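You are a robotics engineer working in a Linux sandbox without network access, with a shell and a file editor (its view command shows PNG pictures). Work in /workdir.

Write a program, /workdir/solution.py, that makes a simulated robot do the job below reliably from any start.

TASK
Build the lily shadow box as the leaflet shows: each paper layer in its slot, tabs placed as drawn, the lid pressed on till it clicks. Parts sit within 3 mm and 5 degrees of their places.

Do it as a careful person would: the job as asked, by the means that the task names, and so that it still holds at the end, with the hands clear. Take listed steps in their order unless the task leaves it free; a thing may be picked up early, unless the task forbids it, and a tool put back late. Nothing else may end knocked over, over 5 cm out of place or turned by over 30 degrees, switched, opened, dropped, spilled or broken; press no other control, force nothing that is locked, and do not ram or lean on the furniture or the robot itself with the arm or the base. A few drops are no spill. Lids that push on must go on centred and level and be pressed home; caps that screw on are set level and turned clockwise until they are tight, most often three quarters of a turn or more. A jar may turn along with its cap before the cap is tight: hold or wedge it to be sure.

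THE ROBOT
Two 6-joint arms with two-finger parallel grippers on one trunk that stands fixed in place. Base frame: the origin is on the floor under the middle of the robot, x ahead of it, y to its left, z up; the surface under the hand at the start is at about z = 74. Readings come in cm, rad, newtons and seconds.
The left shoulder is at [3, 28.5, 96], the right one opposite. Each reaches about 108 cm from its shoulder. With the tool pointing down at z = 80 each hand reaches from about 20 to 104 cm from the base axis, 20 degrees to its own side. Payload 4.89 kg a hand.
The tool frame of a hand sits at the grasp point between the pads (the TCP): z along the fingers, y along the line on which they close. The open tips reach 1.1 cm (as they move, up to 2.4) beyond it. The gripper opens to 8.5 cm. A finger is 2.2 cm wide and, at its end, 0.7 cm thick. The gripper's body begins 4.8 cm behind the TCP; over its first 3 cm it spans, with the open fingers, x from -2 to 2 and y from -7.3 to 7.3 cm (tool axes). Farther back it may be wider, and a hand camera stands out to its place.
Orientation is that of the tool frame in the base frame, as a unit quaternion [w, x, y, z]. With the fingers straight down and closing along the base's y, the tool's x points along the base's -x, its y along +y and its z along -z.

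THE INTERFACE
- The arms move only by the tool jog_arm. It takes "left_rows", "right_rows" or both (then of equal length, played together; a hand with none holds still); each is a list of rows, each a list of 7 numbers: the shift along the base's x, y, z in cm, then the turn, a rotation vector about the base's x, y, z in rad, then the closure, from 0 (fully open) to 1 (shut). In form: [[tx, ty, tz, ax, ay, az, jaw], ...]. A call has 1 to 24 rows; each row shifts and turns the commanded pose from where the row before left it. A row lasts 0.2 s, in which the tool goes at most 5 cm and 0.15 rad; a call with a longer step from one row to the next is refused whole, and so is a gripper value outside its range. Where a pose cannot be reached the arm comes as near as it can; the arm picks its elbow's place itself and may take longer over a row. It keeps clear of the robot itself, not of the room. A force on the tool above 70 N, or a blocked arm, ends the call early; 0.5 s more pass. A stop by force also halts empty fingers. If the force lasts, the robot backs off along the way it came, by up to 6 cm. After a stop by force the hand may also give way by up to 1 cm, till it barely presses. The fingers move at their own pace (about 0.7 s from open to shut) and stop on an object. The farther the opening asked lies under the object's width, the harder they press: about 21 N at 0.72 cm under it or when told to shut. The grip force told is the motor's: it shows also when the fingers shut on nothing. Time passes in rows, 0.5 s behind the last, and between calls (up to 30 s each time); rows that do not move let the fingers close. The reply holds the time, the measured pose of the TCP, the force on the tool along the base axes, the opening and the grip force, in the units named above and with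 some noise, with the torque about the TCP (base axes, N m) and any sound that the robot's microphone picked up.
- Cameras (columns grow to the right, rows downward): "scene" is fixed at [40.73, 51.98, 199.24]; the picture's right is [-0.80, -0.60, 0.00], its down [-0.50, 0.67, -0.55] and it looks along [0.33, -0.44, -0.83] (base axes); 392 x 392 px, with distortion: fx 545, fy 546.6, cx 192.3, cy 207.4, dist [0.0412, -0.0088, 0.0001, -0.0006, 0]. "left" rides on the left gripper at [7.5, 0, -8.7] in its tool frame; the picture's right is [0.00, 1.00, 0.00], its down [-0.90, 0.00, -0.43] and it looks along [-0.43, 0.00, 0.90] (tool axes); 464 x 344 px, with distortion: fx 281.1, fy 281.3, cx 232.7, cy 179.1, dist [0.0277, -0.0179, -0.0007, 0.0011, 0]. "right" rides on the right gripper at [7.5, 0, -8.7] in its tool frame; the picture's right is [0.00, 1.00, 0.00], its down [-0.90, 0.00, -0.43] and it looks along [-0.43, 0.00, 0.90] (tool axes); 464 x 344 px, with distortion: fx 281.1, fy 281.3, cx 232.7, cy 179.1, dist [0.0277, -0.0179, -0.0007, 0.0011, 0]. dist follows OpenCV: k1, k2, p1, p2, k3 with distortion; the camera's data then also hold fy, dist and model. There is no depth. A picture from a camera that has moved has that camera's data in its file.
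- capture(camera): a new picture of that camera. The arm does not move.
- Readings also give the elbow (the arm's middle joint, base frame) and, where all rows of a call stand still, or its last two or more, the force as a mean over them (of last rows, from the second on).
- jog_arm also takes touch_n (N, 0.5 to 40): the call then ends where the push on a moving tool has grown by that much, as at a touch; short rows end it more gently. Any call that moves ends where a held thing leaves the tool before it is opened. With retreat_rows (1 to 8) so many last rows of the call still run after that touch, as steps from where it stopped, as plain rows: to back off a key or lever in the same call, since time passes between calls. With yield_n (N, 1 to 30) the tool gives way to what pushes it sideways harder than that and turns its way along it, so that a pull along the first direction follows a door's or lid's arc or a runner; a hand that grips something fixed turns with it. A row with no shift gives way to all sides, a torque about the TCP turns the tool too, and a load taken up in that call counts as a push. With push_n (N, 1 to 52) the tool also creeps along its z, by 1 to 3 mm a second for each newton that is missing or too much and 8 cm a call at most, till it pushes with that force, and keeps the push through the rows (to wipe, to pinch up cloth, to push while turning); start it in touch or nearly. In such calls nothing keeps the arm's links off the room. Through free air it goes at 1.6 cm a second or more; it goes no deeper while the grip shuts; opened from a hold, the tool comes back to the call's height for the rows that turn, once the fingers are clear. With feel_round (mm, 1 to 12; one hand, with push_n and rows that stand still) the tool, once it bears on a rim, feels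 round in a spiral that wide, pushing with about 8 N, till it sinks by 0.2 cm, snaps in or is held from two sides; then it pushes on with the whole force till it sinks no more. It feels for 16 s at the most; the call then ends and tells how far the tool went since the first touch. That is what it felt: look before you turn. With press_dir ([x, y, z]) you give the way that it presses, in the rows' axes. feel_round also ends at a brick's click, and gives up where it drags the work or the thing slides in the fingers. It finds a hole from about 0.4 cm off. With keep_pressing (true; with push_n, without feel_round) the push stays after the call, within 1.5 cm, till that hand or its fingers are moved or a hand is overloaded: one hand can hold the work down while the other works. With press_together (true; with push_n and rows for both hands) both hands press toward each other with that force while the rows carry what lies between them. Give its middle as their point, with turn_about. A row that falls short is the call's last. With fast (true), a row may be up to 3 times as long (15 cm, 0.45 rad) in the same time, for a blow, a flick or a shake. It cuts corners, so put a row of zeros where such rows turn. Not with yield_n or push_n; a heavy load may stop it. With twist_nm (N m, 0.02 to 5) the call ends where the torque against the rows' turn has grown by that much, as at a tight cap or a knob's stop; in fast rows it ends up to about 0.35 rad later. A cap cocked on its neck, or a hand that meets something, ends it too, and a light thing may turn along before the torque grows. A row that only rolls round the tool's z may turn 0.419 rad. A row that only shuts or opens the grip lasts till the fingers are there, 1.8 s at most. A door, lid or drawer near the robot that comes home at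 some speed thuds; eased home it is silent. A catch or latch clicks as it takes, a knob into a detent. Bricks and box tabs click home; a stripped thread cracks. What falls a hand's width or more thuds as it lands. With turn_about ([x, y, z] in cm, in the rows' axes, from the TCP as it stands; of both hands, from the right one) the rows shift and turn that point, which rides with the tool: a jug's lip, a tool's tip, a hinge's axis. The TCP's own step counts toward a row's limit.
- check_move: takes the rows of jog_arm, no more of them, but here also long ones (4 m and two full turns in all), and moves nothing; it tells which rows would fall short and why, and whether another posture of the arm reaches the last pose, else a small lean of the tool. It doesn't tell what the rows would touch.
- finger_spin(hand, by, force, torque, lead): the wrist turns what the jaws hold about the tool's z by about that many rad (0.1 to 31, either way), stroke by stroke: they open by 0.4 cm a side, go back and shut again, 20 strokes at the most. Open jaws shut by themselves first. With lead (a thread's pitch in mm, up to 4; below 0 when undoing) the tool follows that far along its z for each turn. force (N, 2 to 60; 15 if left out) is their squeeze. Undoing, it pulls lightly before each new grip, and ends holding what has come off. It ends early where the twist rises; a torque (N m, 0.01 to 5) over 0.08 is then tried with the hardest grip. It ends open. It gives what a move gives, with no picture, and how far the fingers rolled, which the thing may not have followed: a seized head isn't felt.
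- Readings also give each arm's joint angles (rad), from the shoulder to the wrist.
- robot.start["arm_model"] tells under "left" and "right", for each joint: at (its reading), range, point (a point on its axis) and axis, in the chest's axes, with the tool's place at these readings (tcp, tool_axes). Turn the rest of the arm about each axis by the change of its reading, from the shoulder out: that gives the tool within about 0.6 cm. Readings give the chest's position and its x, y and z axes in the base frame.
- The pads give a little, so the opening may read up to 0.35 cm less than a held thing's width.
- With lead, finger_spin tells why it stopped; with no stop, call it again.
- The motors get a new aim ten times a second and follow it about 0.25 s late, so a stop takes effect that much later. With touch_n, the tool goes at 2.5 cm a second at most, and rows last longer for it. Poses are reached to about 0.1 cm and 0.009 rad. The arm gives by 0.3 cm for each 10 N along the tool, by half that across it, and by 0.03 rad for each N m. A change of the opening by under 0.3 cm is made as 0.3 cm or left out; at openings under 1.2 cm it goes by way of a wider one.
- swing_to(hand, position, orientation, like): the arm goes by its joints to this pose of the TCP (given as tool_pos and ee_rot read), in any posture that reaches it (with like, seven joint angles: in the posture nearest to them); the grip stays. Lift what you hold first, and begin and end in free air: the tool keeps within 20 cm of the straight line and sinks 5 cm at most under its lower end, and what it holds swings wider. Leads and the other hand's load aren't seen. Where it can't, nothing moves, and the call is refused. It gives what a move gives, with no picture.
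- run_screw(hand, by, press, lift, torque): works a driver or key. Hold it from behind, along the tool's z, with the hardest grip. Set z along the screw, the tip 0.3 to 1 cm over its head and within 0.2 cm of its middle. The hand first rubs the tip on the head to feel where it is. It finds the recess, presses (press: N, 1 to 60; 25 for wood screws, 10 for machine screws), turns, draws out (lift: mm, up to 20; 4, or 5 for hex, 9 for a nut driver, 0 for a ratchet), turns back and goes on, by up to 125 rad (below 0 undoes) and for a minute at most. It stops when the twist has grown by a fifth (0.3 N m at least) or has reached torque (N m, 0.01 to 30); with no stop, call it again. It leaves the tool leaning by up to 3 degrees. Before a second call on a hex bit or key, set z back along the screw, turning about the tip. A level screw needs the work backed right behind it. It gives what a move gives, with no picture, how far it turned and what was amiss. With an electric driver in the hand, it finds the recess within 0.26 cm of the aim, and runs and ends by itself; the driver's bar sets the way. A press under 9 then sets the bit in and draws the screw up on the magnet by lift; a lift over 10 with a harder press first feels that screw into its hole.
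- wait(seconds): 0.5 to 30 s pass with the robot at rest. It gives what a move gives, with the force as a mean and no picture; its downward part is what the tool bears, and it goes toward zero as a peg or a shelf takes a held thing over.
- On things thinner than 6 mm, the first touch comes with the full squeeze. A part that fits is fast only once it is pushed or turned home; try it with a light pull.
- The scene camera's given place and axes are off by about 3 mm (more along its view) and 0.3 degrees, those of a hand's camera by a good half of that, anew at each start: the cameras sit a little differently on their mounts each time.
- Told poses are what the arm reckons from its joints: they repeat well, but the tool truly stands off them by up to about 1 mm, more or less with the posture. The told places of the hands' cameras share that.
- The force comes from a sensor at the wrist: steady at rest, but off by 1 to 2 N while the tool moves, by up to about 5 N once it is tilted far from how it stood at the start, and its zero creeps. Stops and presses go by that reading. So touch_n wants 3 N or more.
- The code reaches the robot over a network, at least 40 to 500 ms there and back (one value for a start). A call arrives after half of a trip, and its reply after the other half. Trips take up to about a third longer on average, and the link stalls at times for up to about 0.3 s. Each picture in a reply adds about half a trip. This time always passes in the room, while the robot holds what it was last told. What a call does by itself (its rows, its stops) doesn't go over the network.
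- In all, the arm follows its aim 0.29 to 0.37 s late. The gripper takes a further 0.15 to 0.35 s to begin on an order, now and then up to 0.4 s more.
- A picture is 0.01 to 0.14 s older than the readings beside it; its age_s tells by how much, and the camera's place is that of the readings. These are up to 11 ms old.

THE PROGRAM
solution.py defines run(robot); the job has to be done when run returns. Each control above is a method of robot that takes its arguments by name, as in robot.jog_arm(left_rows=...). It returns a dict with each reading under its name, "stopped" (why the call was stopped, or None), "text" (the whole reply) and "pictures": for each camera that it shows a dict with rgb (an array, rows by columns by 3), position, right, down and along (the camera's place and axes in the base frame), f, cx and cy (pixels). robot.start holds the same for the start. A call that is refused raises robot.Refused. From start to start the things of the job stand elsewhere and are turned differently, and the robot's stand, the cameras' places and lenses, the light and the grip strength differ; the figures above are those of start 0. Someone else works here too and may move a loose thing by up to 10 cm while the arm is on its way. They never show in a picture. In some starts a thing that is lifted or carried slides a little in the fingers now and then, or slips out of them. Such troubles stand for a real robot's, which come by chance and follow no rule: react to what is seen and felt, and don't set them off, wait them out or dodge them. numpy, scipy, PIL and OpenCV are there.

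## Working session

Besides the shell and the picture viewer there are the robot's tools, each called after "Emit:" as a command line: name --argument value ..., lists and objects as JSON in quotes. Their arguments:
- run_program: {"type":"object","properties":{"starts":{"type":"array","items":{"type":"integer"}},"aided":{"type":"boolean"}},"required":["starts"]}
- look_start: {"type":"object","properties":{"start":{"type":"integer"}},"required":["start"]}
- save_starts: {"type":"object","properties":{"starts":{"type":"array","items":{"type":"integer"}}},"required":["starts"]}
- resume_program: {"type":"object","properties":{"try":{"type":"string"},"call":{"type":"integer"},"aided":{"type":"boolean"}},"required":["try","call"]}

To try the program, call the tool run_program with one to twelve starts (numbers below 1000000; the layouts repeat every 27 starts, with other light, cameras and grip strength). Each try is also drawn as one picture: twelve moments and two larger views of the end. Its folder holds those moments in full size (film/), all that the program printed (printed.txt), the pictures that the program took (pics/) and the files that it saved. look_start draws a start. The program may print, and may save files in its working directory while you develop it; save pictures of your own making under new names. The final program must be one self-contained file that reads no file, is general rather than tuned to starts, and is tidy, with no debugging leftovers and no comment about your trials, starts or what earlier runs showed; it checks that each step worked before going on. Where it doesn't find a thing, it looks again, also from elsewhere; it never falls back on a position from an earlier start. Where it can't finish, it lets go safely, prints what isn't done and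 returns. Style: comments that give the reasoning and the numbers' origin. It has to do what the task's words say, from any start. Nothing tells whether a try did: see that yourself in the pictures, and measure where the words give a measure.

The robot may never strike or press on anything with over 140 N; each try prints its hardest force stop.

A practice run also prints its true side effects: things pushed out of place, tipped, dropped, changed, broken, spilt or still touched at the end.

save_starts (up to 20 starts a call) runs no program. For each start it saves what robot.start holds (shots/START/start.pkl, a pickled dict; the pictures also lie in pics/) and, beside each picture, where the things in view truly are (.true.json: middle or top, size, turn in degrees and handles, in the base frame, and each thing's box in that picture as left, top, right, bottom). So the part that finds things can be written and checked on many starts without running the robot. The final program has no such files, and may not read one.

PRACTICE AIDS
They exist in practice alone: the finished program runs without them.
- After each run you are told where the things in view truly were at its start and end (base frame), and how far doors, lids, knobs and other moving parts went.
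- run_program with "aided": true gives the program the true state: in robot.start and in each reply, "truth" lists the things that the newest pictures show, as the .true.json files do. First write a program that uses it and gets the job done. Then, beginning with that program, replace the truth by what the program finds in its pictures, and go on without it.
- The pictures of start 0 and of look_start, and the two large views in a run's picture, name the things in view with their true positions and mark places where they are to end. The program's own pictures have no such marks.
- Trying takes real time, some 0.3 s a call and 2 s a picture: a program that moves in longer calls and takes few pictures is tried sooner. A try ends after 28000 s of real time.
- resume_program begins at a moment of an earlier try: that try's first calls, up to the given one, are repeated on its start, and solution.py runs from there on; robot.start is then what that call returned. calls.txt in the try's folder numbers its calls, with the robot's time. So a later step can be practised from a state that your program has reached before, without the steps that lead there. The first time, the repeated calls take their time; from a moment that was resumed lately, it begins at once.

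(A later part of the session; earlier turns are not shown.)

```bash
cd /workdir && ls -la . src dev runs && cat src/10_geometry.py src/20_shapes.py
```

```text
.:
total 72
drwxr-xr-x  9 agent agent  4096 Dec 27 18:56 .
drwxr-xr-x 22 root  root   4096 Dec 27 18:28 ..
drwxr-xr-x  2 agent agent  4096 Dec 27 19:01 dev
drwxr-xr-x  2 agent agent  4096 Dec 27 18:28 pics
drwxr-xr-x  9 agent agent  4096 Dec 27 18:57 runs
drwxr-xr-x 42 agent agent  4096 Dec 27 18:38 shots
-rw-r--r--  1 agent agent 33103 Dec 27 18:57 solution.py
drwxr-xr-x  2 agent agent  4096 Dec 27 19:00 src
drwxr-xr-x  3 agent agent  4096 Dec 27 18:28 start0
drwxr-xr-x  2 agent agent  4096 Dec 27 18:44 view

dev:
total 100
drwxr-xr-x 2 agent agent 4096 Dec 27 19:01 .
drwxr-xr-x 9 agent agent 4096 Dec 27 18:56 ..
-rw-r--r-- 1 agent agent 2273 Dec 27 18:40 base.py
-rw-r--r-- 1 agent agent 1260 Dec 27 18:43 e1.py
-rw-r--r-- 1 agent agent 1538 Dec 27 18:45 e2.py
-rw-r--r-- 1 agent agent 2063 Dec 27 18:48 e3.py
-rw-r--r-- 1 agent agent 2789 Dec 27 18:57 e4.py
-rw-r--r-- 1 agent agent 1409 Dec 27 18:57 hook.py
-rw-r--r-- 1 agent agent 2098 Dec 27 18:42 kin.py
-rw-r--r-- 1 agent agent  615 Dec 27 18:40 mont.py
-rw-r--r-- 1 agent agent  457 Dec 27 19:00 mount6.pkl
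-rw-r--r-- 1 agent agent   88 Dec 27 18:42 rot.py
-rw-r--r-- 1 agent agent  748 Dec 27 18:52 shots.py
-rw-r--r-- 1 agent agent 1109 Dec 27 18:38 survey.py
-rw-r--r-- 1 agent agent 1045 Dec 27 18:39 survey2.py
-rw-r--r-- 1 agent agent  403 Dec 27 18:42 t1.py
-rw-r--r-- 1 agent agent  636 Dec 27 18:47 t2.py
-rw-r--r-- 1 agent agent  592 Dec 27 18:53 t3.py
-rw-r--r-- 1 agent agent 1992 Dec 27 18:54 t4.py
-rw-r--r-- 1 agent agent  587 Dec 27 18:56 t5.py
-rw-r--r-- 1 agent agent 1778 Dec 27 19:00 t6.py
-rw-r--r-- 1 agent agent 2045 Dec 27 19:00 t7.py
-rw-r--r-- 1 agent agent  347 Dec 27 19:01 t8.py
-rw-r--r-- 1 agent agent  979 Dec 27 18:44 vis0.py
-rw-r--r-- 1 agent agent 1428 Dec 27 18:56 vt.py

runs:
total 36
drwxr-xr-x 9 agent agent 4096 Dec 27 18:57 .
drwxr-xr-x 9 agent agent 4096 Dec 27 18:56 ..
drwxr-xr-x 3 agent agent 4096 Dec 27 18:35 002_start1
drwxr-xr-x 4 agent agent 4096 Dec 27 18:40 004_start0
drwxr-xr-x 4 agent agent 4096 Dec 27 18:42 005_start0
drwxr-xr-x 4 agent agent 4096 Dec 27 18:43 006_start0
drwxr-xr-x 4 agent agent 4096 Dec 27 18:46 007_start0
drwxr-xr-x 4 agent agent 4096 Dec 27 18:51 008_start6
drwxr-xr-x 4 agent agent 4096 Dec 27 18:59 009_start6

src:
total 48
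drwxr-xr-x 2 agent agent  4096 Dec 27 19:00 .
drwxr-xr-x 9 agent agent  4096 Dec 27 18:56 ..
-rw-r--r-- 1 agent agent  1593 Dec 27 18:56 10_geometry.py
-rw-r--r-- 1 agent agent  8558 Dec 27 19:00 20_shapes.py
-rw-r--r-- 1 agent agent 13608 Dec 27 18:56 30_vision.py
-rw-r--r-- 1 agent agent  5026 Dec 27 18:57 40_arm.py
import itertools

import cv2
import numpy as np
from scipy.spatial.transform import Rotation

# ----------------------------------------------------------------------------------------------
# Poses are 4x4 matrices in cm; angles are in rad.
# ----------------------------------------------------------------------------------------------
X, Y, Z = np.eye(3)


def unit(v):
    return np.asarray(v, float) / np.linalg.norm(v)


def pose(position=(0, 0, 0), turn=(0, 0, 0)):
    """Pose from a position and a rotation vector."""
    T = np.eye(4)
    T[:3, :3] = Rotation.from_rotvec(turn).as_matrix()
    T[:3, 3] = position
    return T


def frame(position, x, z):
    """Pose with the given z axis and its x axis as near as possible to the given one."""
    z = unit(z)
    x = unit(x - z * np.dot(x, z))
    T = np.eye(4)
    T[:3] = np.column_stack([x, np.cross(z, x), z, position])
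    return T


def shifted(T, by):
    """The pose moved along the base axes."""
    return pose(by) @ T


def inverse(T):
    return np.linalg.inv(T)


def apply(T, points):
    return np.asarray(points, float) @ T[:3, :3].T + T[:3, 3]


def step(A, B):
    """Shift and rotation vector, in base axes, that lead from pose A to pose B."""
    return B[:3, 3] - A[:3, 3], Rotation.from_matrix(B[:3, :3] @ A[:3, :3].T).as_rotvec()


def gap(A, B):
    """Distance and angle between two poses."""
    shift, turn = step(A, B)
    return np.linalg.norm(shift), np.linalg.norm(turn)


def yaw_of(T):
    return np.arctan2(T[1, 0], T[0, 0])


def wrap(angle):
    return (angle + np.pi) % (2 * np.pi) - np.pi


# ----------------------------------------------------------------------------------------------
# The kit. Sizes (cm) are measured from close pictures of the parts.
# Box, lid and rack: origin under the middle, z up, x along the layers, front (window) toward -y.
# Layer: origin over the middle at the height of the tab's top, x to the right, y up, z to the front.
# ----------------------------------------------------------------------------------------------
TABLE_Z = 74.0
BOX_HALF, BOX_INNER, BOX_HEIGHT, BOX_FLOOR = (7.525, 4.425), (6.725, 3.81), 12.8, 1.0
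BAND_HALF, BAND_Z = (7.85, 4.75), (11.4, 12.0)      # the wooden band on which the lid comes to rest
WINDOW_HALF, WINDOW_Z = 5.9, (1.8, 11.0)
SLOT_PITCH = 0.9
LID_HALF, LID_HEIGHT, HANDLE_HALF, HANDLE_TOP = (7.85, 4.75), 3.4, (3.0, 0.7), 5.8
RACK_HALF, RACK_PLATE, RAIL_HALF, RAIL_TOP = (7.5, 11.5), 0.8, (7.5, 0.74), 2.2
RACK_PITCH = 6.0
LAYER_HALF, LAYER_HEIGHT, LAYER_THICK, TAB_HALF, TAB_HEIGHT = 6.6, 13.6, 0.4, 1.2, 1.8

# Steps 2 to 9 of the leaflet: from the back wall to the window, each with the place of its tab
# as seen through the window.
TABS = {"cream": 4.2, "blue": 1.2, "teal": -1.2, "pink": -4.2,
        "red": 4.2, "yellow": 1.2, "green": -1.2, "black": -4.2}
# How the kit is laid out: the layers of each rack from front to back.
RACKS = (("red", "blue", "green", "teal"), ("cream", "black", "pink", "yellow"))
UPRIGHT = frame((0, 0, 0), X, -Y)       # a layer that stands in box or rack, facing the front

# Colours relative to the table's, which takes out light and white balance:
# log(red / green), log(blue / green), green.
COLOURS = {"table": (0.0, 0.0, 0.9), "white": (-0.13, 0.15, 1.45), "wood": (0.06, -0.22, 1.15),
           "cream": (-0.11, 0.0, 1.5), "black": (-0.1, 0.2, 0.33), "yellow": (0.0, -0.8, 1.35),
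           "pink": (0.15, 0.29, 1.2), "red": (1.0, 0.5, 0.4), "blue": (-0.45, 0.48, 0.85),
           "teal": (-0.9, 0.07, 0.75), "green": (-0.55, -0.6, 0.85)}


def cuboid(half, z):
    return np.array([-half[0], -half[1], z[0]]), np.array([half[0], half[1], z[1]])


def outline(half, spacing):
    """Points along a rectangle round the origin."""
    xs, ys = (np.linspace(-h, h, int(2 * h / spacing) + 2) for h in half)
    return [(x, y) for x in xs for y in (ys[0], ys[-1])] + [(x, y) for x in (xs[0], xs[-1]) for y in ys[1:-1]]


def grid(half, spacing):
    """Points that fill a rectangle round the origin."""
    return list(itertools.product(*(np.linspace(-h, h, int(2 * h / spacing) + 2) for h in half)))


class Shape:
    """What is known of a part's looks: solids that hide things, edges to fit, and colour marks
    (point, colour, weight) for the coarse search."""

    def __init__(self):
        self.solids, self.marks = [], []
        self.edges = np.zeros((0, 4, 3))        # point, direction, normal of face 1 and of face 2
        self.cues, self.creases = np.array([], str), np.array([], bool)

    def add_edge(self, a, b, face1, face2, cue, crease=False):
        """The cue names the image feature that is higher on face 1 than beyond the edge. A crease
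        shows whenever face 1 does; other edges are used only where they are the part's outline."""
        a, b = np.array(a, float), np.array(b, float)
        length = np.linalg.norm(b - a)
        spots = np.linspace(0.3, length - 0.3, max(int(length / 0.4), 1))
        rows = [(a + unit(b - a) * s, unit(b - a), face1, face2) for s in spots]
        self.edges = np.concatenate([self.edges, rows])
        self.cues = np.append(self.cues, [cue] * len(rows))
        self.creases = np.append(self.creases, [crease] * len(rows))

    def add_solid(self, low, high, cue=None, skip=()):
        """A cuboid and, with a cue, its edges except those of the faces whose normals are in skip."""
        self.solids.append((np.array(low, float), np.array(high, float)))
        if cue is None:
            return
        for i, j, k in ((0, 1, 2), (0, 2, 1), (1, 2, 0)):
            for si, sj in itertools.product((-1, 1), repeat=2):
                faces = si * np.eye(3)[i], sj * np.eye(3)[j]
                if high[k] - low[k] < 1 or any(f @ s > 0 for f in faces for s in skip):
                    continue
                a = np.where(faces[0] + faces[1] > 0, high, low)
                self.add_edge(a, a + np.eye(3)[k] * (high[k] - low[k]), *faces, cue)

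    def add_marks(self, points, z, colour, weight):
        self.marks += [(np.array([x, y, z]), colour, weight / len(points)) for x, y in points]


def sides(half, z):
    """Ends and outward normal of the four sides of a level rectangle."""
    for n, t in ((X, Y), (-X, Y), (Y, X), (-Y, X)):
        middle, along = n * [*half, 0] + z * Z, t * [*half, 0]
        yield middle - along, middle + along, n


def box_shape():
    s = Shape()
    (x, y), (xi, yi), top = BOX_HALF, BOX_INNER, BOX_HEIGHT
    for sign in (1, -1):
        s.add_solid(*np.sort([[sign * xi, -y, 0], [sign * x, y, top]], axis=0))
        s.add_solid(*np.sort([[-x, sign * yi, 0], [x, sign * y, top]], axis=0))
    s.add_solid(*cuboid(BAND_HALF, BAND_Z))
    for a, b, n in sides(BOX_HALF, top):
        s.add_edge(a, b, Z, n, "light")
    for a, b, n in sides(BOX_INNER, top):
        s.add_edge(a, b, Z, -n, "light", crease=True)
    for a, b, n in sides(BOX_HALF, BAND_Z[1]):
        s.add_edge(a, b, n, -Z, "cold", crease=True)
    for a, b, n in sides(BOX_HALF, 0):
        s.add_edge(a, b, n, -Z, "light", crease=True)
    for sx, sy in itertools.product((-1, 1), repeat=2):
        s.add_edge((sx * x, sy * y, 0.5), (sx * x, sy * y, BAND_Z[0] - 0.5), sx * X, sy * Y, "light")
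    # A bright ring at the rim's height, darker on both sides of it, over walls that hide the table.
    s.add_marks(outline(((x + xi) / 2, (y + yi) / 2), 1.0), top, "light", 2.0)
    s.add_marks(outline((x + 0.7, y + 0.7), 1.0), top, "light", -1.0)
    s.add_marks(outline((xi - 0.6, yi - 0.6), 1.0), top, "light", -1.0)
    s.add_marks(outline(BOX_INNER, 3.0), 6.0, "table", -0.3)
    return s


def lid_shape():
    s = Shape()
    s.add_solid(*cuboid(LID_HALF, (0, LID_HEIGHT)), "light")
    s.add_solid(*cuboid(HANDLE_HALF, (LID_HEIGHT, HANDLE_TOP)))
    s.add_marks(outline(np.subtract(LID_HALF, 0.7), 1.0), LID_HEIGHT, "white", 1.0)
    s.add_marks(outline(np.add(LID_HALF, 0.7), 1.0), LID_HEIGHT, "white", -0.8)
    s.add_marks(grid(np.subtract(HANDLE_HALF, 0.4), 0.6), HANDLE_TOP, "wood", 0.6)
    return s


def layer_shape(name):
    s = Shape()
    half, tab = LAYER_THICK / 2, TABS[name]
    s.add_solid((-LAYER_HALF, -LAYER_HEIGHT, -half), (LAYER_HALF, -TAB_HEIGHT, half), name)
    s.add_solid((tab - TAB_HALF, -TAB_HEIGHT, -half), (tab + TAB_HALF, 0, half), name, skip=[-Y])
    middle, reach = (LAYER_HEIGHT + TAB_HEIGHT) / 2, (LAYER_HEIGHT - TAB_HEIGHT) / 2
    for inset, weight in ((0.45, 1.0), (-0.5, -1.0)):       # on the 0.9 cm wide frame, and beside it
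        ring = outline((LAYER_HALF - inset, reach - inset), 1.0)
        s.add_marks([(x, y - middle) for x, y in ring], 0, name, weight)
    for side, weight in ((1, 0.2), (-1, -0.2)):             # the tab tells front from back
        s.add_marks([(side * tab + x, y - TAB_HEIGHT / 2) for x, y in grid((0.8, 0.5), 0.8)], 0, name, weight)
    return s


def in_rack(place):
    """Pose of a layer in the rack's frame; places count from the front."""
    return pose((0, (place - 1.5) * RACK_PITCH, RACK_PLATE + LAYER_HEIGHT)) @ UPRIGHT


def in_box(name):
    """Pose of a layer that is home, in the box's frame."""
    slot = list(TABS).index(name)
    return pose((0, (3.5 - slot) * SLOT_PITCH, BOX_FLOOR + LAYER_HEIGHT)) @ UPRIGHT


def rack_shape(layers):
    """A rack that holds these layers ({name: place})."""
    s = Shape()
    s.add_solid(*cuboid(RACK_HALF, (0, RACK_PLATE)), "warm")
    for place in range(4):
        s.add_solid(*np.add(cuboid(RAIL_HALF, (RACK_PLATE, RAIL_TOP)), in_rack(place)[1, 3] * Y))
    s.add_marks(outline(np.subtract(RACK_HALF, 0.7), 1.5), RACK_PLATE, "wood", 1.0)
    s.add_marks(outline(np.add(RACK_HALF, 0.8), 1.5), RACK_PLATE, "wood", -1.0)
    for name, place in layers.items():
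        y, top = in_rack(place)[1, 3], RACK_PLATE + LAYER_HEIGHT - TAB_HEIGHT
        bar = np.linspace(-6, 6, 9)
        s.add_marks([(x, y) for x in bar], top - 0.4, name, 0.6)
        s.add_marks([(x, y + dy) for x in bar for dy in (-1.5, 1.5)], top + 0.6, name, -0.3)
        s.add_marks([(TABS[name] + x, y) for x in (-0.7, 0, 0.7)], top + 1, name, 0.15)
        s.add_marks([(x, y) for x in (-6.15, 6.15)], top - 4, name, 0.2)
    return s
```

```bash
cd /workdir && cat src/30_vision.py src/40_arm.py
```

```text
# ----------------------------------------------------------------------------------------------
# Seeing: a coarse search by colour, then a fit of the parts' edges in one or more pictures.
# ----------------------------------------------------------------------------------------------
class Guess:
    """A pose to be fitted, with how far it may be off along and about its own axes (0: known)."""

    def __init__(self, T, spread=(0,) * 6):
        self.prior, self.spread, self.change = T, np.array(spread, float), np.zeros(6)

    @property
    def T(self):
        return self.prior @ pose(self.change[:3], self.change[3:])


class Body(Guess):
    """A part at a guessed pose. After a fit, support is the share of its edges in view that were
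    found where the pose puts them, and seen is the length of those in pixels."""

    def __init__(self, shape, T, spread=(0,) * 6):
        super().__init__(T, spread)
        self.shape, self.support, self.seen = shape, 0.0, 0.0


def gripper_solids(width):
    """Rough hull of a gripper in its tool frame: pads, finger links, body."""
    tip, solids = tip_reach(width), [cuboid((2.0, 7.3), (-7.8, -4.8)), cuboid((4.0, 4.0), (-30, -9.5))]
    for sign in (1, -1):
        for half, thick, z in ((1.25, 0.9, (tip - 3.9, tip + 0.1)), (1.6, 2.2, (tip - 7.5, tip - 1.7))):
            solids.append(np.sort([[-half, sign * width / 2, z[0]], [half, sign * (width / 2 + thick), z[1]]], axis=0))
    return solids


def tip_reach(width):
    """How far the finger tips stand beyond the TCP: 2.4 cm shut, 1.1 cm open, on an arc between."""
    return 2.4 - 1.3 * (width / 8.5) ** 2.5


def hidden(points, eye, T, solids):
    """Which of the points are hidden from the eye by cuboids given in the frame T."""
    back = inverse(T)
    points = apply(back, points)
    rays = apply(back, eye) - points + 1e-9
    out = np.zeros(len(points), bool)
    for low, high in solids:
        a, b = (low - points) / rays, (high - points) / rays
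        enter, leave = np.minimum(a, b).max(axis=1), np.maximum(a, b).min(axis=1)
        out |= (enter < leave) & (leave > 0) & (enter < 1)
    return out


def sample(image, uv):
    uv = np.asarray(uv, np.float32)
    return cv2.remap(image, uv[..., 0], uv[..., 1], cv2.INTER_CUBIC, borderMode=cv2.BORDER_REPLICATE)


class View:
    """A picture, its camera, and the grippers ([(tool pose, opening)]) that may be in the way."""

    def __init__(self, picture, mount, grippers):
        self.told = frame(picture["position"], np.array(picture["right"]), picture["along"])
        self.mount = mount                      # how the camera sits off its told place
        self.sway = Guess(np.eye(4))            # and how the arm does, in this one picture
        self.focal = np.array([picture["f"], picture.get("fy", picture["f"])])
        self.centre = np.array([picture["cx"], picture["cy"]])
        self.distortion = picture.get("dist", np.zeros(5))
        self.blockers = [(T, gripper_solids(width)) for T, width in grippers]
        rgb = np.asarray(picture["rgb"], np.float32) + 2
        self.size = np.array(rgb.shape[1::-1])
        self.image = rgb / self.table_colour(rgb)
        self.features = {}

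    @property
    def T(self):
        return self.told @ self.mount.T @ self.sway.T

    def project(self, points):
        """Pixels of base-frame points, and which of them lie in the picture."""
        p = apply(inverse(self.T), points)
        depth = np.maximum(p[..., 2], 0.1)
        x, y = np.clip(p[..., 0] / depth, -1.5, 1.5), np.clip(p[..., 1] / depth, -1.5, 1.5)
        k1, k2, p1, p2, k3 = self.distortion
        r2 = x * x + y * y
        radial = 1 + r2 * (k1 + r2 * (k2 + r2 * k3))
        uv = self.centre + self.focal * np.stack([x * radial + 2 * p1 * x * y + p2 * (r2 + 2 * x * x),
                                                  y * radial + p1 * (r2 + 2 * y * y) + 2 * p2 * x * y], -1)
        return uv, (p[..., 2] > 2) & ((uv > 2) & (uv < self.size - 3)).all(axis=-1)

    def sees(self, points, bodies=()):
        """Which points lie in the picture and behind neither a gripper nor one of the bodies."""
        ok = self.project(points)[1]
        for T, solids in self.blockers + [(b.T, b.shape.solids) for b in bodies]:
            ok[ok] = ~hidden(points[ok], self.T[:3, 3], T, solids)
        return ok

    def table_colour(self, rgb):
        """The commonest brownish colour where the table top is in the picture."""
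        points = np.array([(x, y, TABLE_Z) for x in np.arange(62, 106, 0.7) for y in np.arange(-55, 55, 0.7)])
        uv, inside = self.project(points)
        uv = np.round(uv[inside]).astype(int)
        pixels = cv2.GaussianBlur(rgb, (0, 0), 1)
        pixels = pixels[uv[:, 1], uv[:, 0]] if len(uv) > 200 else pixels[::8, ::8].reshape(-1, 3)
        logs = np.log(pixels)
        tints = np.column_stack([logs[:, 0] - logs[:, 1], logs[:, 2] - logs[:, 1], 0.2 * logs[:, 1]])
        brownish = (pixels[:, 1] > 60) & (pixels[:, 1] < 215) & (tints[:, 0] > 0.03) & (tints[:, 1] > -0.3)
        tints = tints[brownish] if brownish.sum() > 20 else tints
        mode = np.median(tints, axis=0)
        for _ in range(8):
            weights = np.exp(-((tints - mode) ** 2).sum(axis=1) / (2 * 0.04 ** 2)) + 1e-12
            mode = weights @ tints / weights.sum()
        return np.exp(5 * mode[2] + np.array([mode[0], 0, mode[1]])).astype(np.float32)

    def feature(self, name):
        """An image that is high where the picture is light, warm, cold, or of one of the COLOURS."""
        if not self.features:
            r, g, b = np.moveaxis(cv2.GaussianBlur(self.image, (0, 0), 0.6), -1, 0)
            warm = 3 * (r - b) / (r + b)
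            self.features = {"light": np.minimum((g + b) / 2, 1.8), "warm": warm, "cold": -warm}
            tint = np.stack([np.log(r / g), np.log(b / g), np.log(g)], -1)
            odds = {}
            for colour, (rg, bg, level) in COLOURS.items():
                # Strong colours fade with blur and glare, so they get a wider range than pale ones.
                spread = 0.06 + 0.22 * np.hypot(rg + 0.07, bg - 0.07)
                off = (tint - [rg, bg, np.log(level)]) / [spread, spread, 0.35]
                odds[colour] = np.exp(-0.5 * (off ** 2).sum(axis=-1))
            total = sum(odds.values()) + 0.02
            self.features.update({colour: (o / total).astype(np.float32) for colour, o in odds.items()})
        return self.features[name]


def search(shape, views, base, half, angles, count=1, cell=0.5):
    """Slide the shape's marks over the xy plane of `base` (+-half) and turn them about its z.
    Returns the best distinct places as [(score, pose)]."""
    margin = int(max(np.hypot(*p[:2]) for p, _, _ in shape.marks) / cell) + 2
    nx, ny = (int(h / cell) for h in half)
    xs, ys = (np.arange(-n - margin, n + margin + 1) * cell for n in (nx, ny))
    plane = np.stack([*np.meshgrid(xs, ys, indexing="ij"), np.zeros((len(xs), len(ys)))], -1)
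    maps = {}
    for z in {p[2] for p, _, _ in shape.marks}:
        points = apply(base, plane + z * Z)
        looks = [(v, v.project(points)[0], v.sees(points.reshape(-1, 3)).reshape(plane.shape[:2])) for v in views]
        seen = sum(ok.astype(np.float32) for _, _, ok in looks)
        for colour in {c for p, c, _ in shape.marks if p[2] == z}:
            # Out of sight counts as plain table.
            plain = float(colour in ("light", "table"))
            total = sum((sample(v.feature(colour), uv) - plain) * ok for v, uv, ok in looks)
            maps[z, colour] = total / np.maximum(seen, 1)
    scores = np.zeros((len(angles), 2 * nx + 1, 2 * ny + 1), np.float32)
    for score, angle in zip(scores, angles):
        turn = pose(turn=angle * Z)[:2, :2]
        for p, colour, weight in shape.marks:
            i, j = margin + np.round(turn @ p[:2] / cell).astype(int)
            score += weight * maps[p[2], colour][i:i + 2 * nx + 1, j:j + 2 * ny + 1]
    found, apart = [], int(2 / cell)
    for _ in range(count):
        k, i, j = np.unravel_index(scores.argmax(), scores.shape)
        found.append((float(scores[k, i, j]), base @ pose(((i - nx) * cell, (j - ny) * cell, 0), angles[k] * Z)))
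        scores[:, max(i - apart, 0):i + apart + 1, max(j - apart, 0):j + apart + 1] = -9
    return found


def find_edges(view, body, others, reach):
    """Look across each visible edge sample of the body, within reach pixels, for the edge in the
    picture. Returns the samples' points, outward normals in the picture, the offsets found along
    these, their weights (0 where nothing was found) and the edge length that each stands for."""
    shape, T = body.shape, body.T
    points = apply(T, shape.edges[:, 0])
    along, face1, face2 = (shape.edges[:, k] @ T[:3, :3].T for k in (1, 2, 3))
    to_eye = view.T[:3, 3] - points
    to_eye /= np.linalg.norm(to_eye, axis=1, keepdims=True)
    shows1, shows2 = (face1 * to_eye).sum(axis=1), (face2 * to_eye).sum(axis=1)
    use = np.where(shape.creases, shows1 > 0.15, shows1 * shows2 < 0)
    use[use] = view.sees((points + 0.06 * (face1 + face2) + 0.3 * to_eye)[use], [body, *others])
    outward = np.where(shape.creases[:, None], face2, face1 + face2)[use]
    points, along, cues = points[use], along[use], shape.cues[use]
    if not len(points):
        return points, np.zeros((0, 2)), *np.zeros((3, 0))
    uv = view.project(points)[0]
    tangent = view.project(points + 0.4 * along)[0] - uv
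    length = np.linalg.norm(tangent, axis=1)
    tangent /= length[:, None] + 1e-9
    normal = tangent[:, ::-1] * [1, -1]
    normal *= np.sign(((view.project(points + 0.1 * outward)[0] - uv) * normal).sum(axis=1))[:, None]

    offsets = np.arange(-reach - 1, reach + 1.01, 0.5)
    lines = [uv[:, None] + offsets[:, None] * normal[:, None] + s * tangent[:, None] for s in (-1.2, 0, 1.2)]
    if reach > 2:       # far from the answer, only an edge of the right kind will do
        profile = np.zeros(lines[0].shape[:2])
        for cue in set(cues):
            profile[cues == cue] = np.mean([sample(view.feature(cue), line[cues == cue]) for line in lines], axis=0)
        slope = profile[:, :-2] - profile[:, 2:]
    else:               # near it, the plain colour change places the edge without bias
        profile = np.mean([sample(view.image, line) for line in lines], axis=0)
        slope = np.linalg.norm(profile[:, :-2] - profile[:, 2:], axis=-1)
    offsets = offsets[2:-2]
    before, middle, after = slope[:, :-2], slope[:, 1:-1], slope[:, 2:]
    peaks = np.where((middle >= before) & (middle > after), middle, 0) * np.exp(-(offsets / reach) ** 2 / 2)
    best = np.arange(len(points)), peaks.argmax(axis=1)
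    before, middle, after = before[best], middle[best], after[best]
    offset = offsets[best[1]] + np.clip(0.25 * (after - before) / (2 * middle - before - after + 1e-9), -0.5, 0.5)
    weight = np.clip((peaks[best] - 0.025) / 0.1, 0, 1)     # camera grain gives slopes up to about 0.025
    return points, normal, offset, weight, np.minimum(length, 5)


def fit(views, bodies, scenery=(), reaches=(8, 6, 4, 3, 2, 1.5, 1.5)):
    """Move the bodies and cameras, as far as their spreads allow, till the bodies' edges lie on
    the pictures' (robust Gauss-Newton). The scenery only hides things."""
    guesses = list({id(g): g for g in [*bodies, *(v.mount for v in views), *(v.sway for v in views)]}.values())
    column = {id(g): slice(6 * k, 6 * k + 6) for k, g in enumerate(guesses)}
    stiffness = np.concatenate([1 / np.maximum(g.spread, 1e-7) ** 2 for g in guesses])
    for reach in reaches:
        rows, offsets, weights, lengths, owners = [], [], [], [], []
        for view, (index, body) in itertools.product(views, enumerate(bodies)):
            others = [b for b in [*bodies, *scenery] if b is not body]
            points, normal, offset, weight, length = find_edges(view, body, others, reach)
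            seen, own = apply(inverse(view.T), points), apply(inverse(body.T), points)
            # How the edge moves along its normal in the picture as the point moves before the camera.
            pull = np.column_stack([normal, -(normal * seen[:, :2]).sum(axis=1) / seen[:, 2]])
            pull *= view.focal[0] / seen[:, 2:]
            own_pull = pull @ view.T[:3, :3].T @ body.T[:3, :3]
            row = np.zeros((len(points), len(stiffness)))
            row[:, column[id(body)]] = np.hstack([own_pull, np.cross(own, own_pull)])
            row[:, column[id(view.mount)]] = row[:, column[id(view.sway)]] = -np.hstack([pull, np.cross(seen, pull)])
            for table, values in zip((rows, offsets, weights, lengths, owners),
                                     (row, offset, weight, length, np.full(len(points), index))):
                table.append(values)
        rows, offsets, weights, lengths, owners = map(np.concatenate, (rows, offsets, weights, lengths, owners))
        so_far, move = np.concatenate([g.change for g in guesses]), np.zeros(len(stiffness))
        for scale in np.geomspace(reach, 0.25 * reach, 5):
            trust = weights * lengths / (1 + ((offsets - rows @ move) / scale) ** 2) ** 2
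            move = np.linalg.solve((rows.T * trust) @ rows + np.diag(stiffness),
                                   rows.T @ (trust * offsets) - stiffness * so_far)
        for g in guesses:
            g.change = g.change + move[column[id(g)]]
    hits = (np.abs(offsets - rows @ move) < 0.7) * np.minimum(2 * weights, 1) * lengths
    for index, body in enumerate(bodies):
        body.seen = hits[owners == index].sum()
        body.support = body.seen / max(lengths[owners == index].sum(), 1)


# ----------------------------------------------------------------------------------------------
# The arms. Link lengths are those of robot.start["arm_model"]; the two arms mirror each other.
# ----------------------------------------------------------------------------------------------
SIDE = {"left": 1.0, "right": -1.0}
ARM_BASE, UPPER_ARM, FOREARM, WRIST_ASIDE, WRIST_LINK, TOOL_LENGTH = (6.0, 42.0, 96.0), 42.5, 39.2, 13.4, 10.0, 24.2
ROLL_LIMIT = 2.95       # the last joint ends at 3.05
FULL_OPEN = 8.5
CAMERA = frame((7.5, 0, -8.7), Y, (-0.43, 0, 0.90))     # a hand's camera in its tool frame


def posture(hand, T):
    """For a tool pose, elbow up: the reach to spare (cm, below 0 if out of reach) and the last joint's angle."""
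    side, z = SIDE[hand], T[:3, 2]
    wrist = T[:3, 3] - TOOL_LENGTH * z - np.multiply(ARM_BASE, (1, side, 1))
    out = np.sqrt(max(wrist[0] ** 2 + wrist[1] ** 2 - WRIST_ASIDE ** 2, 1e-6))
    heading = np.arctan2(wrist[1], wrist[0]) + side * np.arctan2(WRIST_ASIDE, out)
    c, s = np.cos(heading), np.sin(heading)
    link = unit([-z[2] * c, -z[2] * s, z[0] * c + z[1] * s])        # square to the tool, in the arm's plane
    span = np.hypot(out - WRIST_LINK * (link[0] * c + link[1] * s), wrist[2] - WRIST_LINK * link[2])
    return UPPER_ARM + FOREARM - span, -side * np.arctan2(link @ T[:3, 1], -link @ T[:3, 0])


def spare_reach(hand, poses):
    """The least reach to spare over these poses; -99 if the wrist can't roll to one of them."""
    return min(spare if abs(roll) < ROLL_LIMIT else -99 for spare, roll in (posture(hand, T) for T in poses))


def looking(eye, target, right):
    """Tool pose that puts the hand's camera at eye, looking at target."""
    return frame(eye, np.asarray(right, float), np.subtract(target, eye)) @ inverse(CAMERA)


class Arm:
    def __init__(self, rig, name):
        self.rig, self.name, self.side = rig, name, SIDE[name]
        self.closure = 0.0
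        # Given as 1.5 to 2 mm and 0.2 degrees off, till it is calibrated.
        self.mount = Guess(np.eye(4))

    @property
    def T(self):
        w, x, y, z = self.rig.reply[self.name + "_ee_rot"]
        return pose(self.rig.reply[self.name + "_tool_pos"], Rotation.from_quat([x, y, z, w]).as_rotvec())

    @property
    def width(self):
        return self.rig.reply[self.name + "_grip_width"]

    @property
    def force(self):
        return np.array(self.rig.reply[self.name + "_contact_force"])

    def jog(self, rows, **options):
        """Play rows of shift and turn; returns why they were stopped, or None."""
        rows = [[*map(float, row), self.closure] for row in rows]
        for first in range(0, len(rows), 24):
            if self.rig.call("jog_arm", **{self.name + "_rows": rows[first:first + 24]}, **options)["stopped"]:
                return self.rig.reply["stopped"]
        return None

    def line(self, start, goal, shift, turn):
        """Poses along a straight line, eased at both ends. The last joint is run from its angle at
        the start to that at the goal, so the wrist never tries to roll through its stop."""
        rolls = [posture(self.name, T)[1] for T in (start, goal)]
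        bare = [T @ pose(turn=self.side * roll * Z) for T, roll in zip((start, goal), rolls)]
        way, swing = step(*bare)
        angle = np.linalg.norm(swing) + abs(rolls[1] - rolls[0])
        count = int(1.25 * max(np.linalg.norm(way) / shift, angle / turn)) + 1
        poses = []
        for t in np.linspace(0, 1, count + 1)[1:]:
            t = 0.5 * t + 0.5 * t * t * (3 - 2 * t)
            T = pose(turn=t * swing) @ bare[0] @ pose(turn=-self.side * (rolls[0] + t * (rolls[1] - rolls[0])) * Z)
            T[:3, 3] = start[:3, 3] + t * way
            poses.append(T)
        return poses

    def move(self, *goals, shift=4.5, turn=0.14, **options):
        """Go in straight lines through the goals, by at most `shift` cm and `turn` rad a row.
        Returns why the arm was stopped, or None."""
        poses = [self.T]
        for goal in goals:
            poses += self.line(poses[-1], goal, shift, turn)
        return self.jog([np.concatenate(step(a, b)) for a, b in zip(poses, poses[1:])], **options)

    def set_opening(self, width):
        self.closure = float(np.clip(1 - width / FULL_OPEN, 0, 1))
        self.jog(np.zeros((1, 6)))
        self.jog(np.zeros((2, 6)))


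class Rig:
    """The robot with its latest readings."""

    def __init__(self, robot):
        self.robot, self.reply = robot, robot.start
        self.arms = {name: Arm(self, name) for name in SIDE}
        self.scene_mount = Guess(np.eye(4))

    def call(self, control, **arguments):
        self.reply = getattr(self.robot, control)(**arguments)
        return self.reply

    def look(self, camera):
        picture = self.robot.capture(camera=camera)["pictures"][camera]
        mount = self.arms[camera].mount if camera in self.arms else self.scene_mount
        return View(picture, mount, [(arm.T, arm.width) for arm in self.arms.values()])
```

```bash
cd /workdir && cat dev/hook.py dev/vt.py dev/t6.py dev/shots.py dev/e4.py
```

```text
# ---- development hooks (not part of the final program) ----
import pickle
np.set_printoptions(precision=3, suppress=True, linewidth=200)
class Spy:
    def __init__(s,r): s.r=r; s.start=r.start; s.Refused=r.Refused; s.shots=[]; s.last=r.start; s.truth=r.start.get('truth'); s.n=0
    def __getattr__(s,k):
        f=getattr(s.r,k)
        def g(**a):
            r=f(**a); s.n+=1
            if k=='capture':
                s.truth=r.get('truth')
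                fr=__import__('sys')._getframe(2); tag=fr.f_code.co_name+'<'+fr.f_back.f_code.co_name
                s.shots.append(dict(r['pictures'][a['camera']],cam=a['camera'],tag=getattr(s,'_tag',None) or tag,call=s.n,truth=r.get('truth'),read={k:v for k,v in s.last.items() if k not in('pictures','text','arm_model','truth')}))
            elif k!='check_move':
                s.last=r
                if r['stopped']: print('   [%d stopped: %s]'%(s.n,r['stopped'][:110]))
                for l in r['text'].split('\n'):
                    if any(w in l for w in ('out of reach','sound','heard','clear of','click','thud')): print('   [%d %s]'%(s.n,l[:200]))
            return r
        return g
    _tag=None
    def save(s): pickle.dump(s.shots,open('shots.pkl','wb'))
def trueT(t):
    c=np.array(t['centre']); T=pose(c,np.radians(t['yaw'])*Z)
    if 'layer' in t['name']: return T@pose((0,0,6.8))@UPRIGHT
    return T@pose((0,0,-t['size'][2]/2))
import pickle,json,glob,sys,time
for f in ('10_geometry','20_shapes','30_vision'): exec(open(f'/workdir/src/{f}.py').read())
np.set_printoptions(precision=3, suppress=True, linewidth=160)
def qT(p,q):
    T=np.eye(4); T[:3,:3]=Rotation.from_quat([q[1],q[2],q[3],q[0]]).as_matrix(); T[:3,3]=p; return T
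def grippers(r): return [(qT(r[h+'_tool_pos'],r[h+'_ee_rot']),r[h+'_grip_width']) for h in ('left','right')]
def trueT(t):
    c=np.array(t['centre']); T=pose(c,np.radians(t['yaw'])*Z)
    if 'layer' in t['name']: return T@pose((0,0,6.8))@UPRIGHT
    return T@pose((0,0,-t['size'][2]/2))
def draw(view,bodies,sc=2,reach=1.5,scenery=()):
    im=np.clip(view.image*np.array([160,140,120]),0,255).astype(np.uint8)[...,::-1]
    im=cv2.resize(im,None,fx=sc,fy=sc,interpolation=cv2.INTER_CUBIC)
    for b in bodies:
        P,n,o,w,l=find_edges(view,b,[x for x in [*bodies,*scenery] if x is not b],reach)
        if not len(P): continue
        uv=view.project(P)[0]
        for p,oo,ww in zip(uv,o,w):
            cv2.circle(im,tuple(np.round(((p+.5)*sc-.5)*16).astype(int)),16,(0,255,0) if abs(oo)<.7 and ww>.3 else (0,0,255),-1,cv2.LINE_AA,4)
    return im
def tile(ims,cols,out):
    H=max(i.shape[0] for i in ims);W=max(i.shape[1] for i in ims)
    o=np.zeros(((len(ims)+cols-1)//cols*H,cols*W,3),np.uint8)
    for k,i in enumerate(ims): o[k//cols*H:k//cols*H+i.shape[0],k%cols*W:k%cols*W+i.shape[1]]=i
    cv2.imwrite(out,o)
exec(open('dev/vt.py').read())
def report(V,body,others,reach=2,sym=True):
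    G={}
    for v in V:
        P,n,o,w,l=find_edges(v,body,others,reach)
        if not len(P): continue
        own=apply(inverse(body.T),P)
        for p,pw,nn,oo,ww in zip(own,P,n,o,w):
            k=np.abs(body.shape.edges[:,0]-p).sum(1).argmin(); e=body.shape.edges[k]
            ax=[i for i in range(3) if abs(e[1][i])<.5]
            key=tuple((('xyz'[i]),round(float(abs(p[i]) if sym or i==2 else p[i]),2)) for i in ax)
            uv=v.project(pw)[0]
            g=[nn@(v.project(pw+0.05*body.T[:3,i]*(np.sign(p[i]) if abs(p[i])>1e-6 and (sym or i==2) else 1))[0]-uv)/0.05 for i in ax]
            G.setdefault(key,[]).append((*g,oo,ww))
    for k,a in sorted(G.items()):
        if len(a)<8: continue
        a=np.array(a); x=np.zeros(2)
        for _ in range(8):
            w=a[:,3]/(1+((a[:,2]-a[:,:2]@x)/.5)**2)**2; H=(a[:,:2].T*w)@a[:,:2]+np.eye(2)*20; x=np.linalg.solve(H,a[:,:2].T@(w*a[:,2]))
        print(k,len(a),'->',np.array([k[0][1],k[1][1]])+x,'sd',np.sqrt(np.diag(np.linalg.inv(H)))*.5,'mean off px %.2f'%np.median(a[:,2]))
if __name__=='__main__':
  S=pickle.load(open('runs/009_start6/shots.pkl','rb'))
  M={h:Guess(np.eye(4),[.3]*3+[.005]*3) for h in('left','right')}
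  V=[View(s,M[s['cam']],grippers(s['read'])) for s in S[:23]]
  for v in V: v.sway=Guess(np.eye(4),[.03]*3+[.0005]*3)
  box=Body(box_shape(),pose((77.3,-3.2,74),np.radians(84)*Z),[1,1,.1,0,0,.05])
  lid=Body(lid_shape(),pose((69.6,-18.9,74),np.radians(-6)*Z),[1,1,.1,0,0,.05])
  fit(V,[box,lid]); print([m.change for m in M.values()],box.change,box.support,lid.change,lid.support)
  print(np.array([v.sway.change for v in V]).std(0))
  report(V,box,[lid],4);report(V,box,[lid],2); report(V,lid,[box],2)
import sys,pickle,cv2,numpy as np,re
# usage: shots.py run out scale cols regex
S=pickle.load(open(sys.argv[1]+'/shots.pkl','rb')); out,sc,cols=sys.argv[2],float(sys.argv[3]),int(sys.argv[4])
ims=[]
for k,s in enumerate(S):
    if re.fullmatch(sys.argv[5],s['tag']) or re.fullmatch(sys.argv[5],str(k)):
        i=cv2.resize(np.ascontiguousarray(s['rgb'][...,::-1]),None,fx=sc,fy=sc,interpolation=cv2.INTER_CUBIC if sc>=1 else cv2.INTER_AREA); cv2.putText(i,f"{k} {s['tag']}",(2,12),0,0.45,(0,0,255),1); ims.append(i)
H=max(i.shape[0] for i in ims);W=max(i.shape[1] for i in ims)
o=np.zeros(((len(ims)+cols-1)//cols*H,cols*W,3),np.uint8)
for k,i in enumerate(ims): o[k//cols*H:k//cols*H+i.shape[0],k%cols*W:k%cols*W+i.shape[1]]=i
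cv2.imwrite(out,o)
def run(robot):
    robot=Spy(robot); rig=Rig(robot); tr={t['name']:t for t in robot.start['truth']}
    box=trueT(tr['shadow box']); lid=trueT(tr['shadow box lid']); c=box[:3,3]+[0,0,10]
    for h in SIDE:
        a=rig.arms[h]; sg=SIDE[h]; park=frame((52,38*sg,108),-X,-Z)
        a.move(park)
    for h in SIDE:
        a=rig.arms[h]; sg=SIDE[h]; park=frame((52,38*sg,108),-X,-Z)
        for tg,el,d in ((c,55,26),(c,35,30)):
          for az in np.radians([70,110,150,180,215,260,300]):
            az*=sg
            eye=tg+d*np.array([np.cos(az)*np.cos(np.radians(el)),np.sin(az)*np.cos(np.radians(el)),np.sin(np.radians(el))])
            T=looking(eye,tg,np.cross(Z,tg-eye))
            if spare_reach(h,[T])<1 or T[2,3]<93 or (el<40 and sg*eye[1]<-15): continue
            a.move(T); rig.look(h)
        a.move(shifted(a.T,[0,0,8]),park)
    a=rig.arms['right']
    # lid
    G=lid@frame((0,0,3.9+2.3),X,-Z)
    if spare_reach('right',[G])<0: G=G@pose(turn=np.pi*Z)
    a.set_opening(4); a.move(shifted(G,[0,0,20]))
    for r in (0,1.2,-1.2):
        T=shifted(G,[0,0,14])@pose(turn=r*Z)
        if spare_reach('right',[T])>0: a.move(T); rig.look('right')
    a.move(shifted(G,[0,0,8])); a.move(G,shift=1,touch_n=5); a.set_opening(0); print('lid grip',a.width,a.force)
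    rig.look('right'); a.move(shifted(G,[0,0,20]),shift=2); print(robot.wait(seconds=1)['right_contact_force'])
    H=box@inverse(lid)@G
    if spare_reach('right',[H])<0 or abs(posture('right',H)[1])>2: H=box@pose(turn=np.pi*Z)@inverse(lid)@G
    a.move(shifted(H,[0,0,20]),shift=2); a.move(shifted(H,[0,0,15]))
    w=rig.arms['left']; w.move(looking(c+[-27,8,19],c+[0,0,5],Y)); rig.look('left'); rig.look('right')
    # positioning
    for d in [(0,0,-.5),(0,0,-.5),(.05,0,0),(.05,0,0),(.05,0,0),(-.05,0,0),(-.05,0,0),(-.05,0,0),(0,.05,0),(0,.05,0),(0,.05,0),(0,-.05,0),(0,-.05,0),(0,-.05,0),(0,0,0),(0,0,0),(0,0,0),(0,0,.5),(0,0,.5),(0,0,-.5),(0,0,-.5)]:
        T=a.T; a.jog([[*d,0,0,0]]); s,r=step(T,a.T); s2=step(T@pose((0,0,14.7)),a.T@pose((0,0,14.7)))[0]; print(d,s,r,s2)
    a.move(shifted(H,[0,0,13.3])); a.move(shifted(H,[0,0,13.3])); rig.look('left'); print([t for t in robot.truth if 'box' in t['name']])
    a.move(shifted(H,[0,0,10]),shift=.3,touch_n=6); print(a.T[2,3]-H[2,3],a.force); rig.look('left'); print([t for t in robot.truth if 'box' in t['name']])
    for k in range(14):
        a.jog([[0,0,-.15,0,0,0],[0]*6,[0]*6]); print(a.T[:3,3]-H[:3,3],a.force)
        if a.force[2]>45: break
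    print(rig.reply['text'])
    rig.look('left'); print([t for t in robot.truth if 'box' in t['name']])
    for k in range(12):
        a.jog([[0,0,.2,0,0,0],[0]*6,[0]*6]); print(a.T[:3,3]-H[:3,3],a.force)
    rig.look('left'); print([t for t in robot.truth if 'box' in t['name']])
    robot.save()
```

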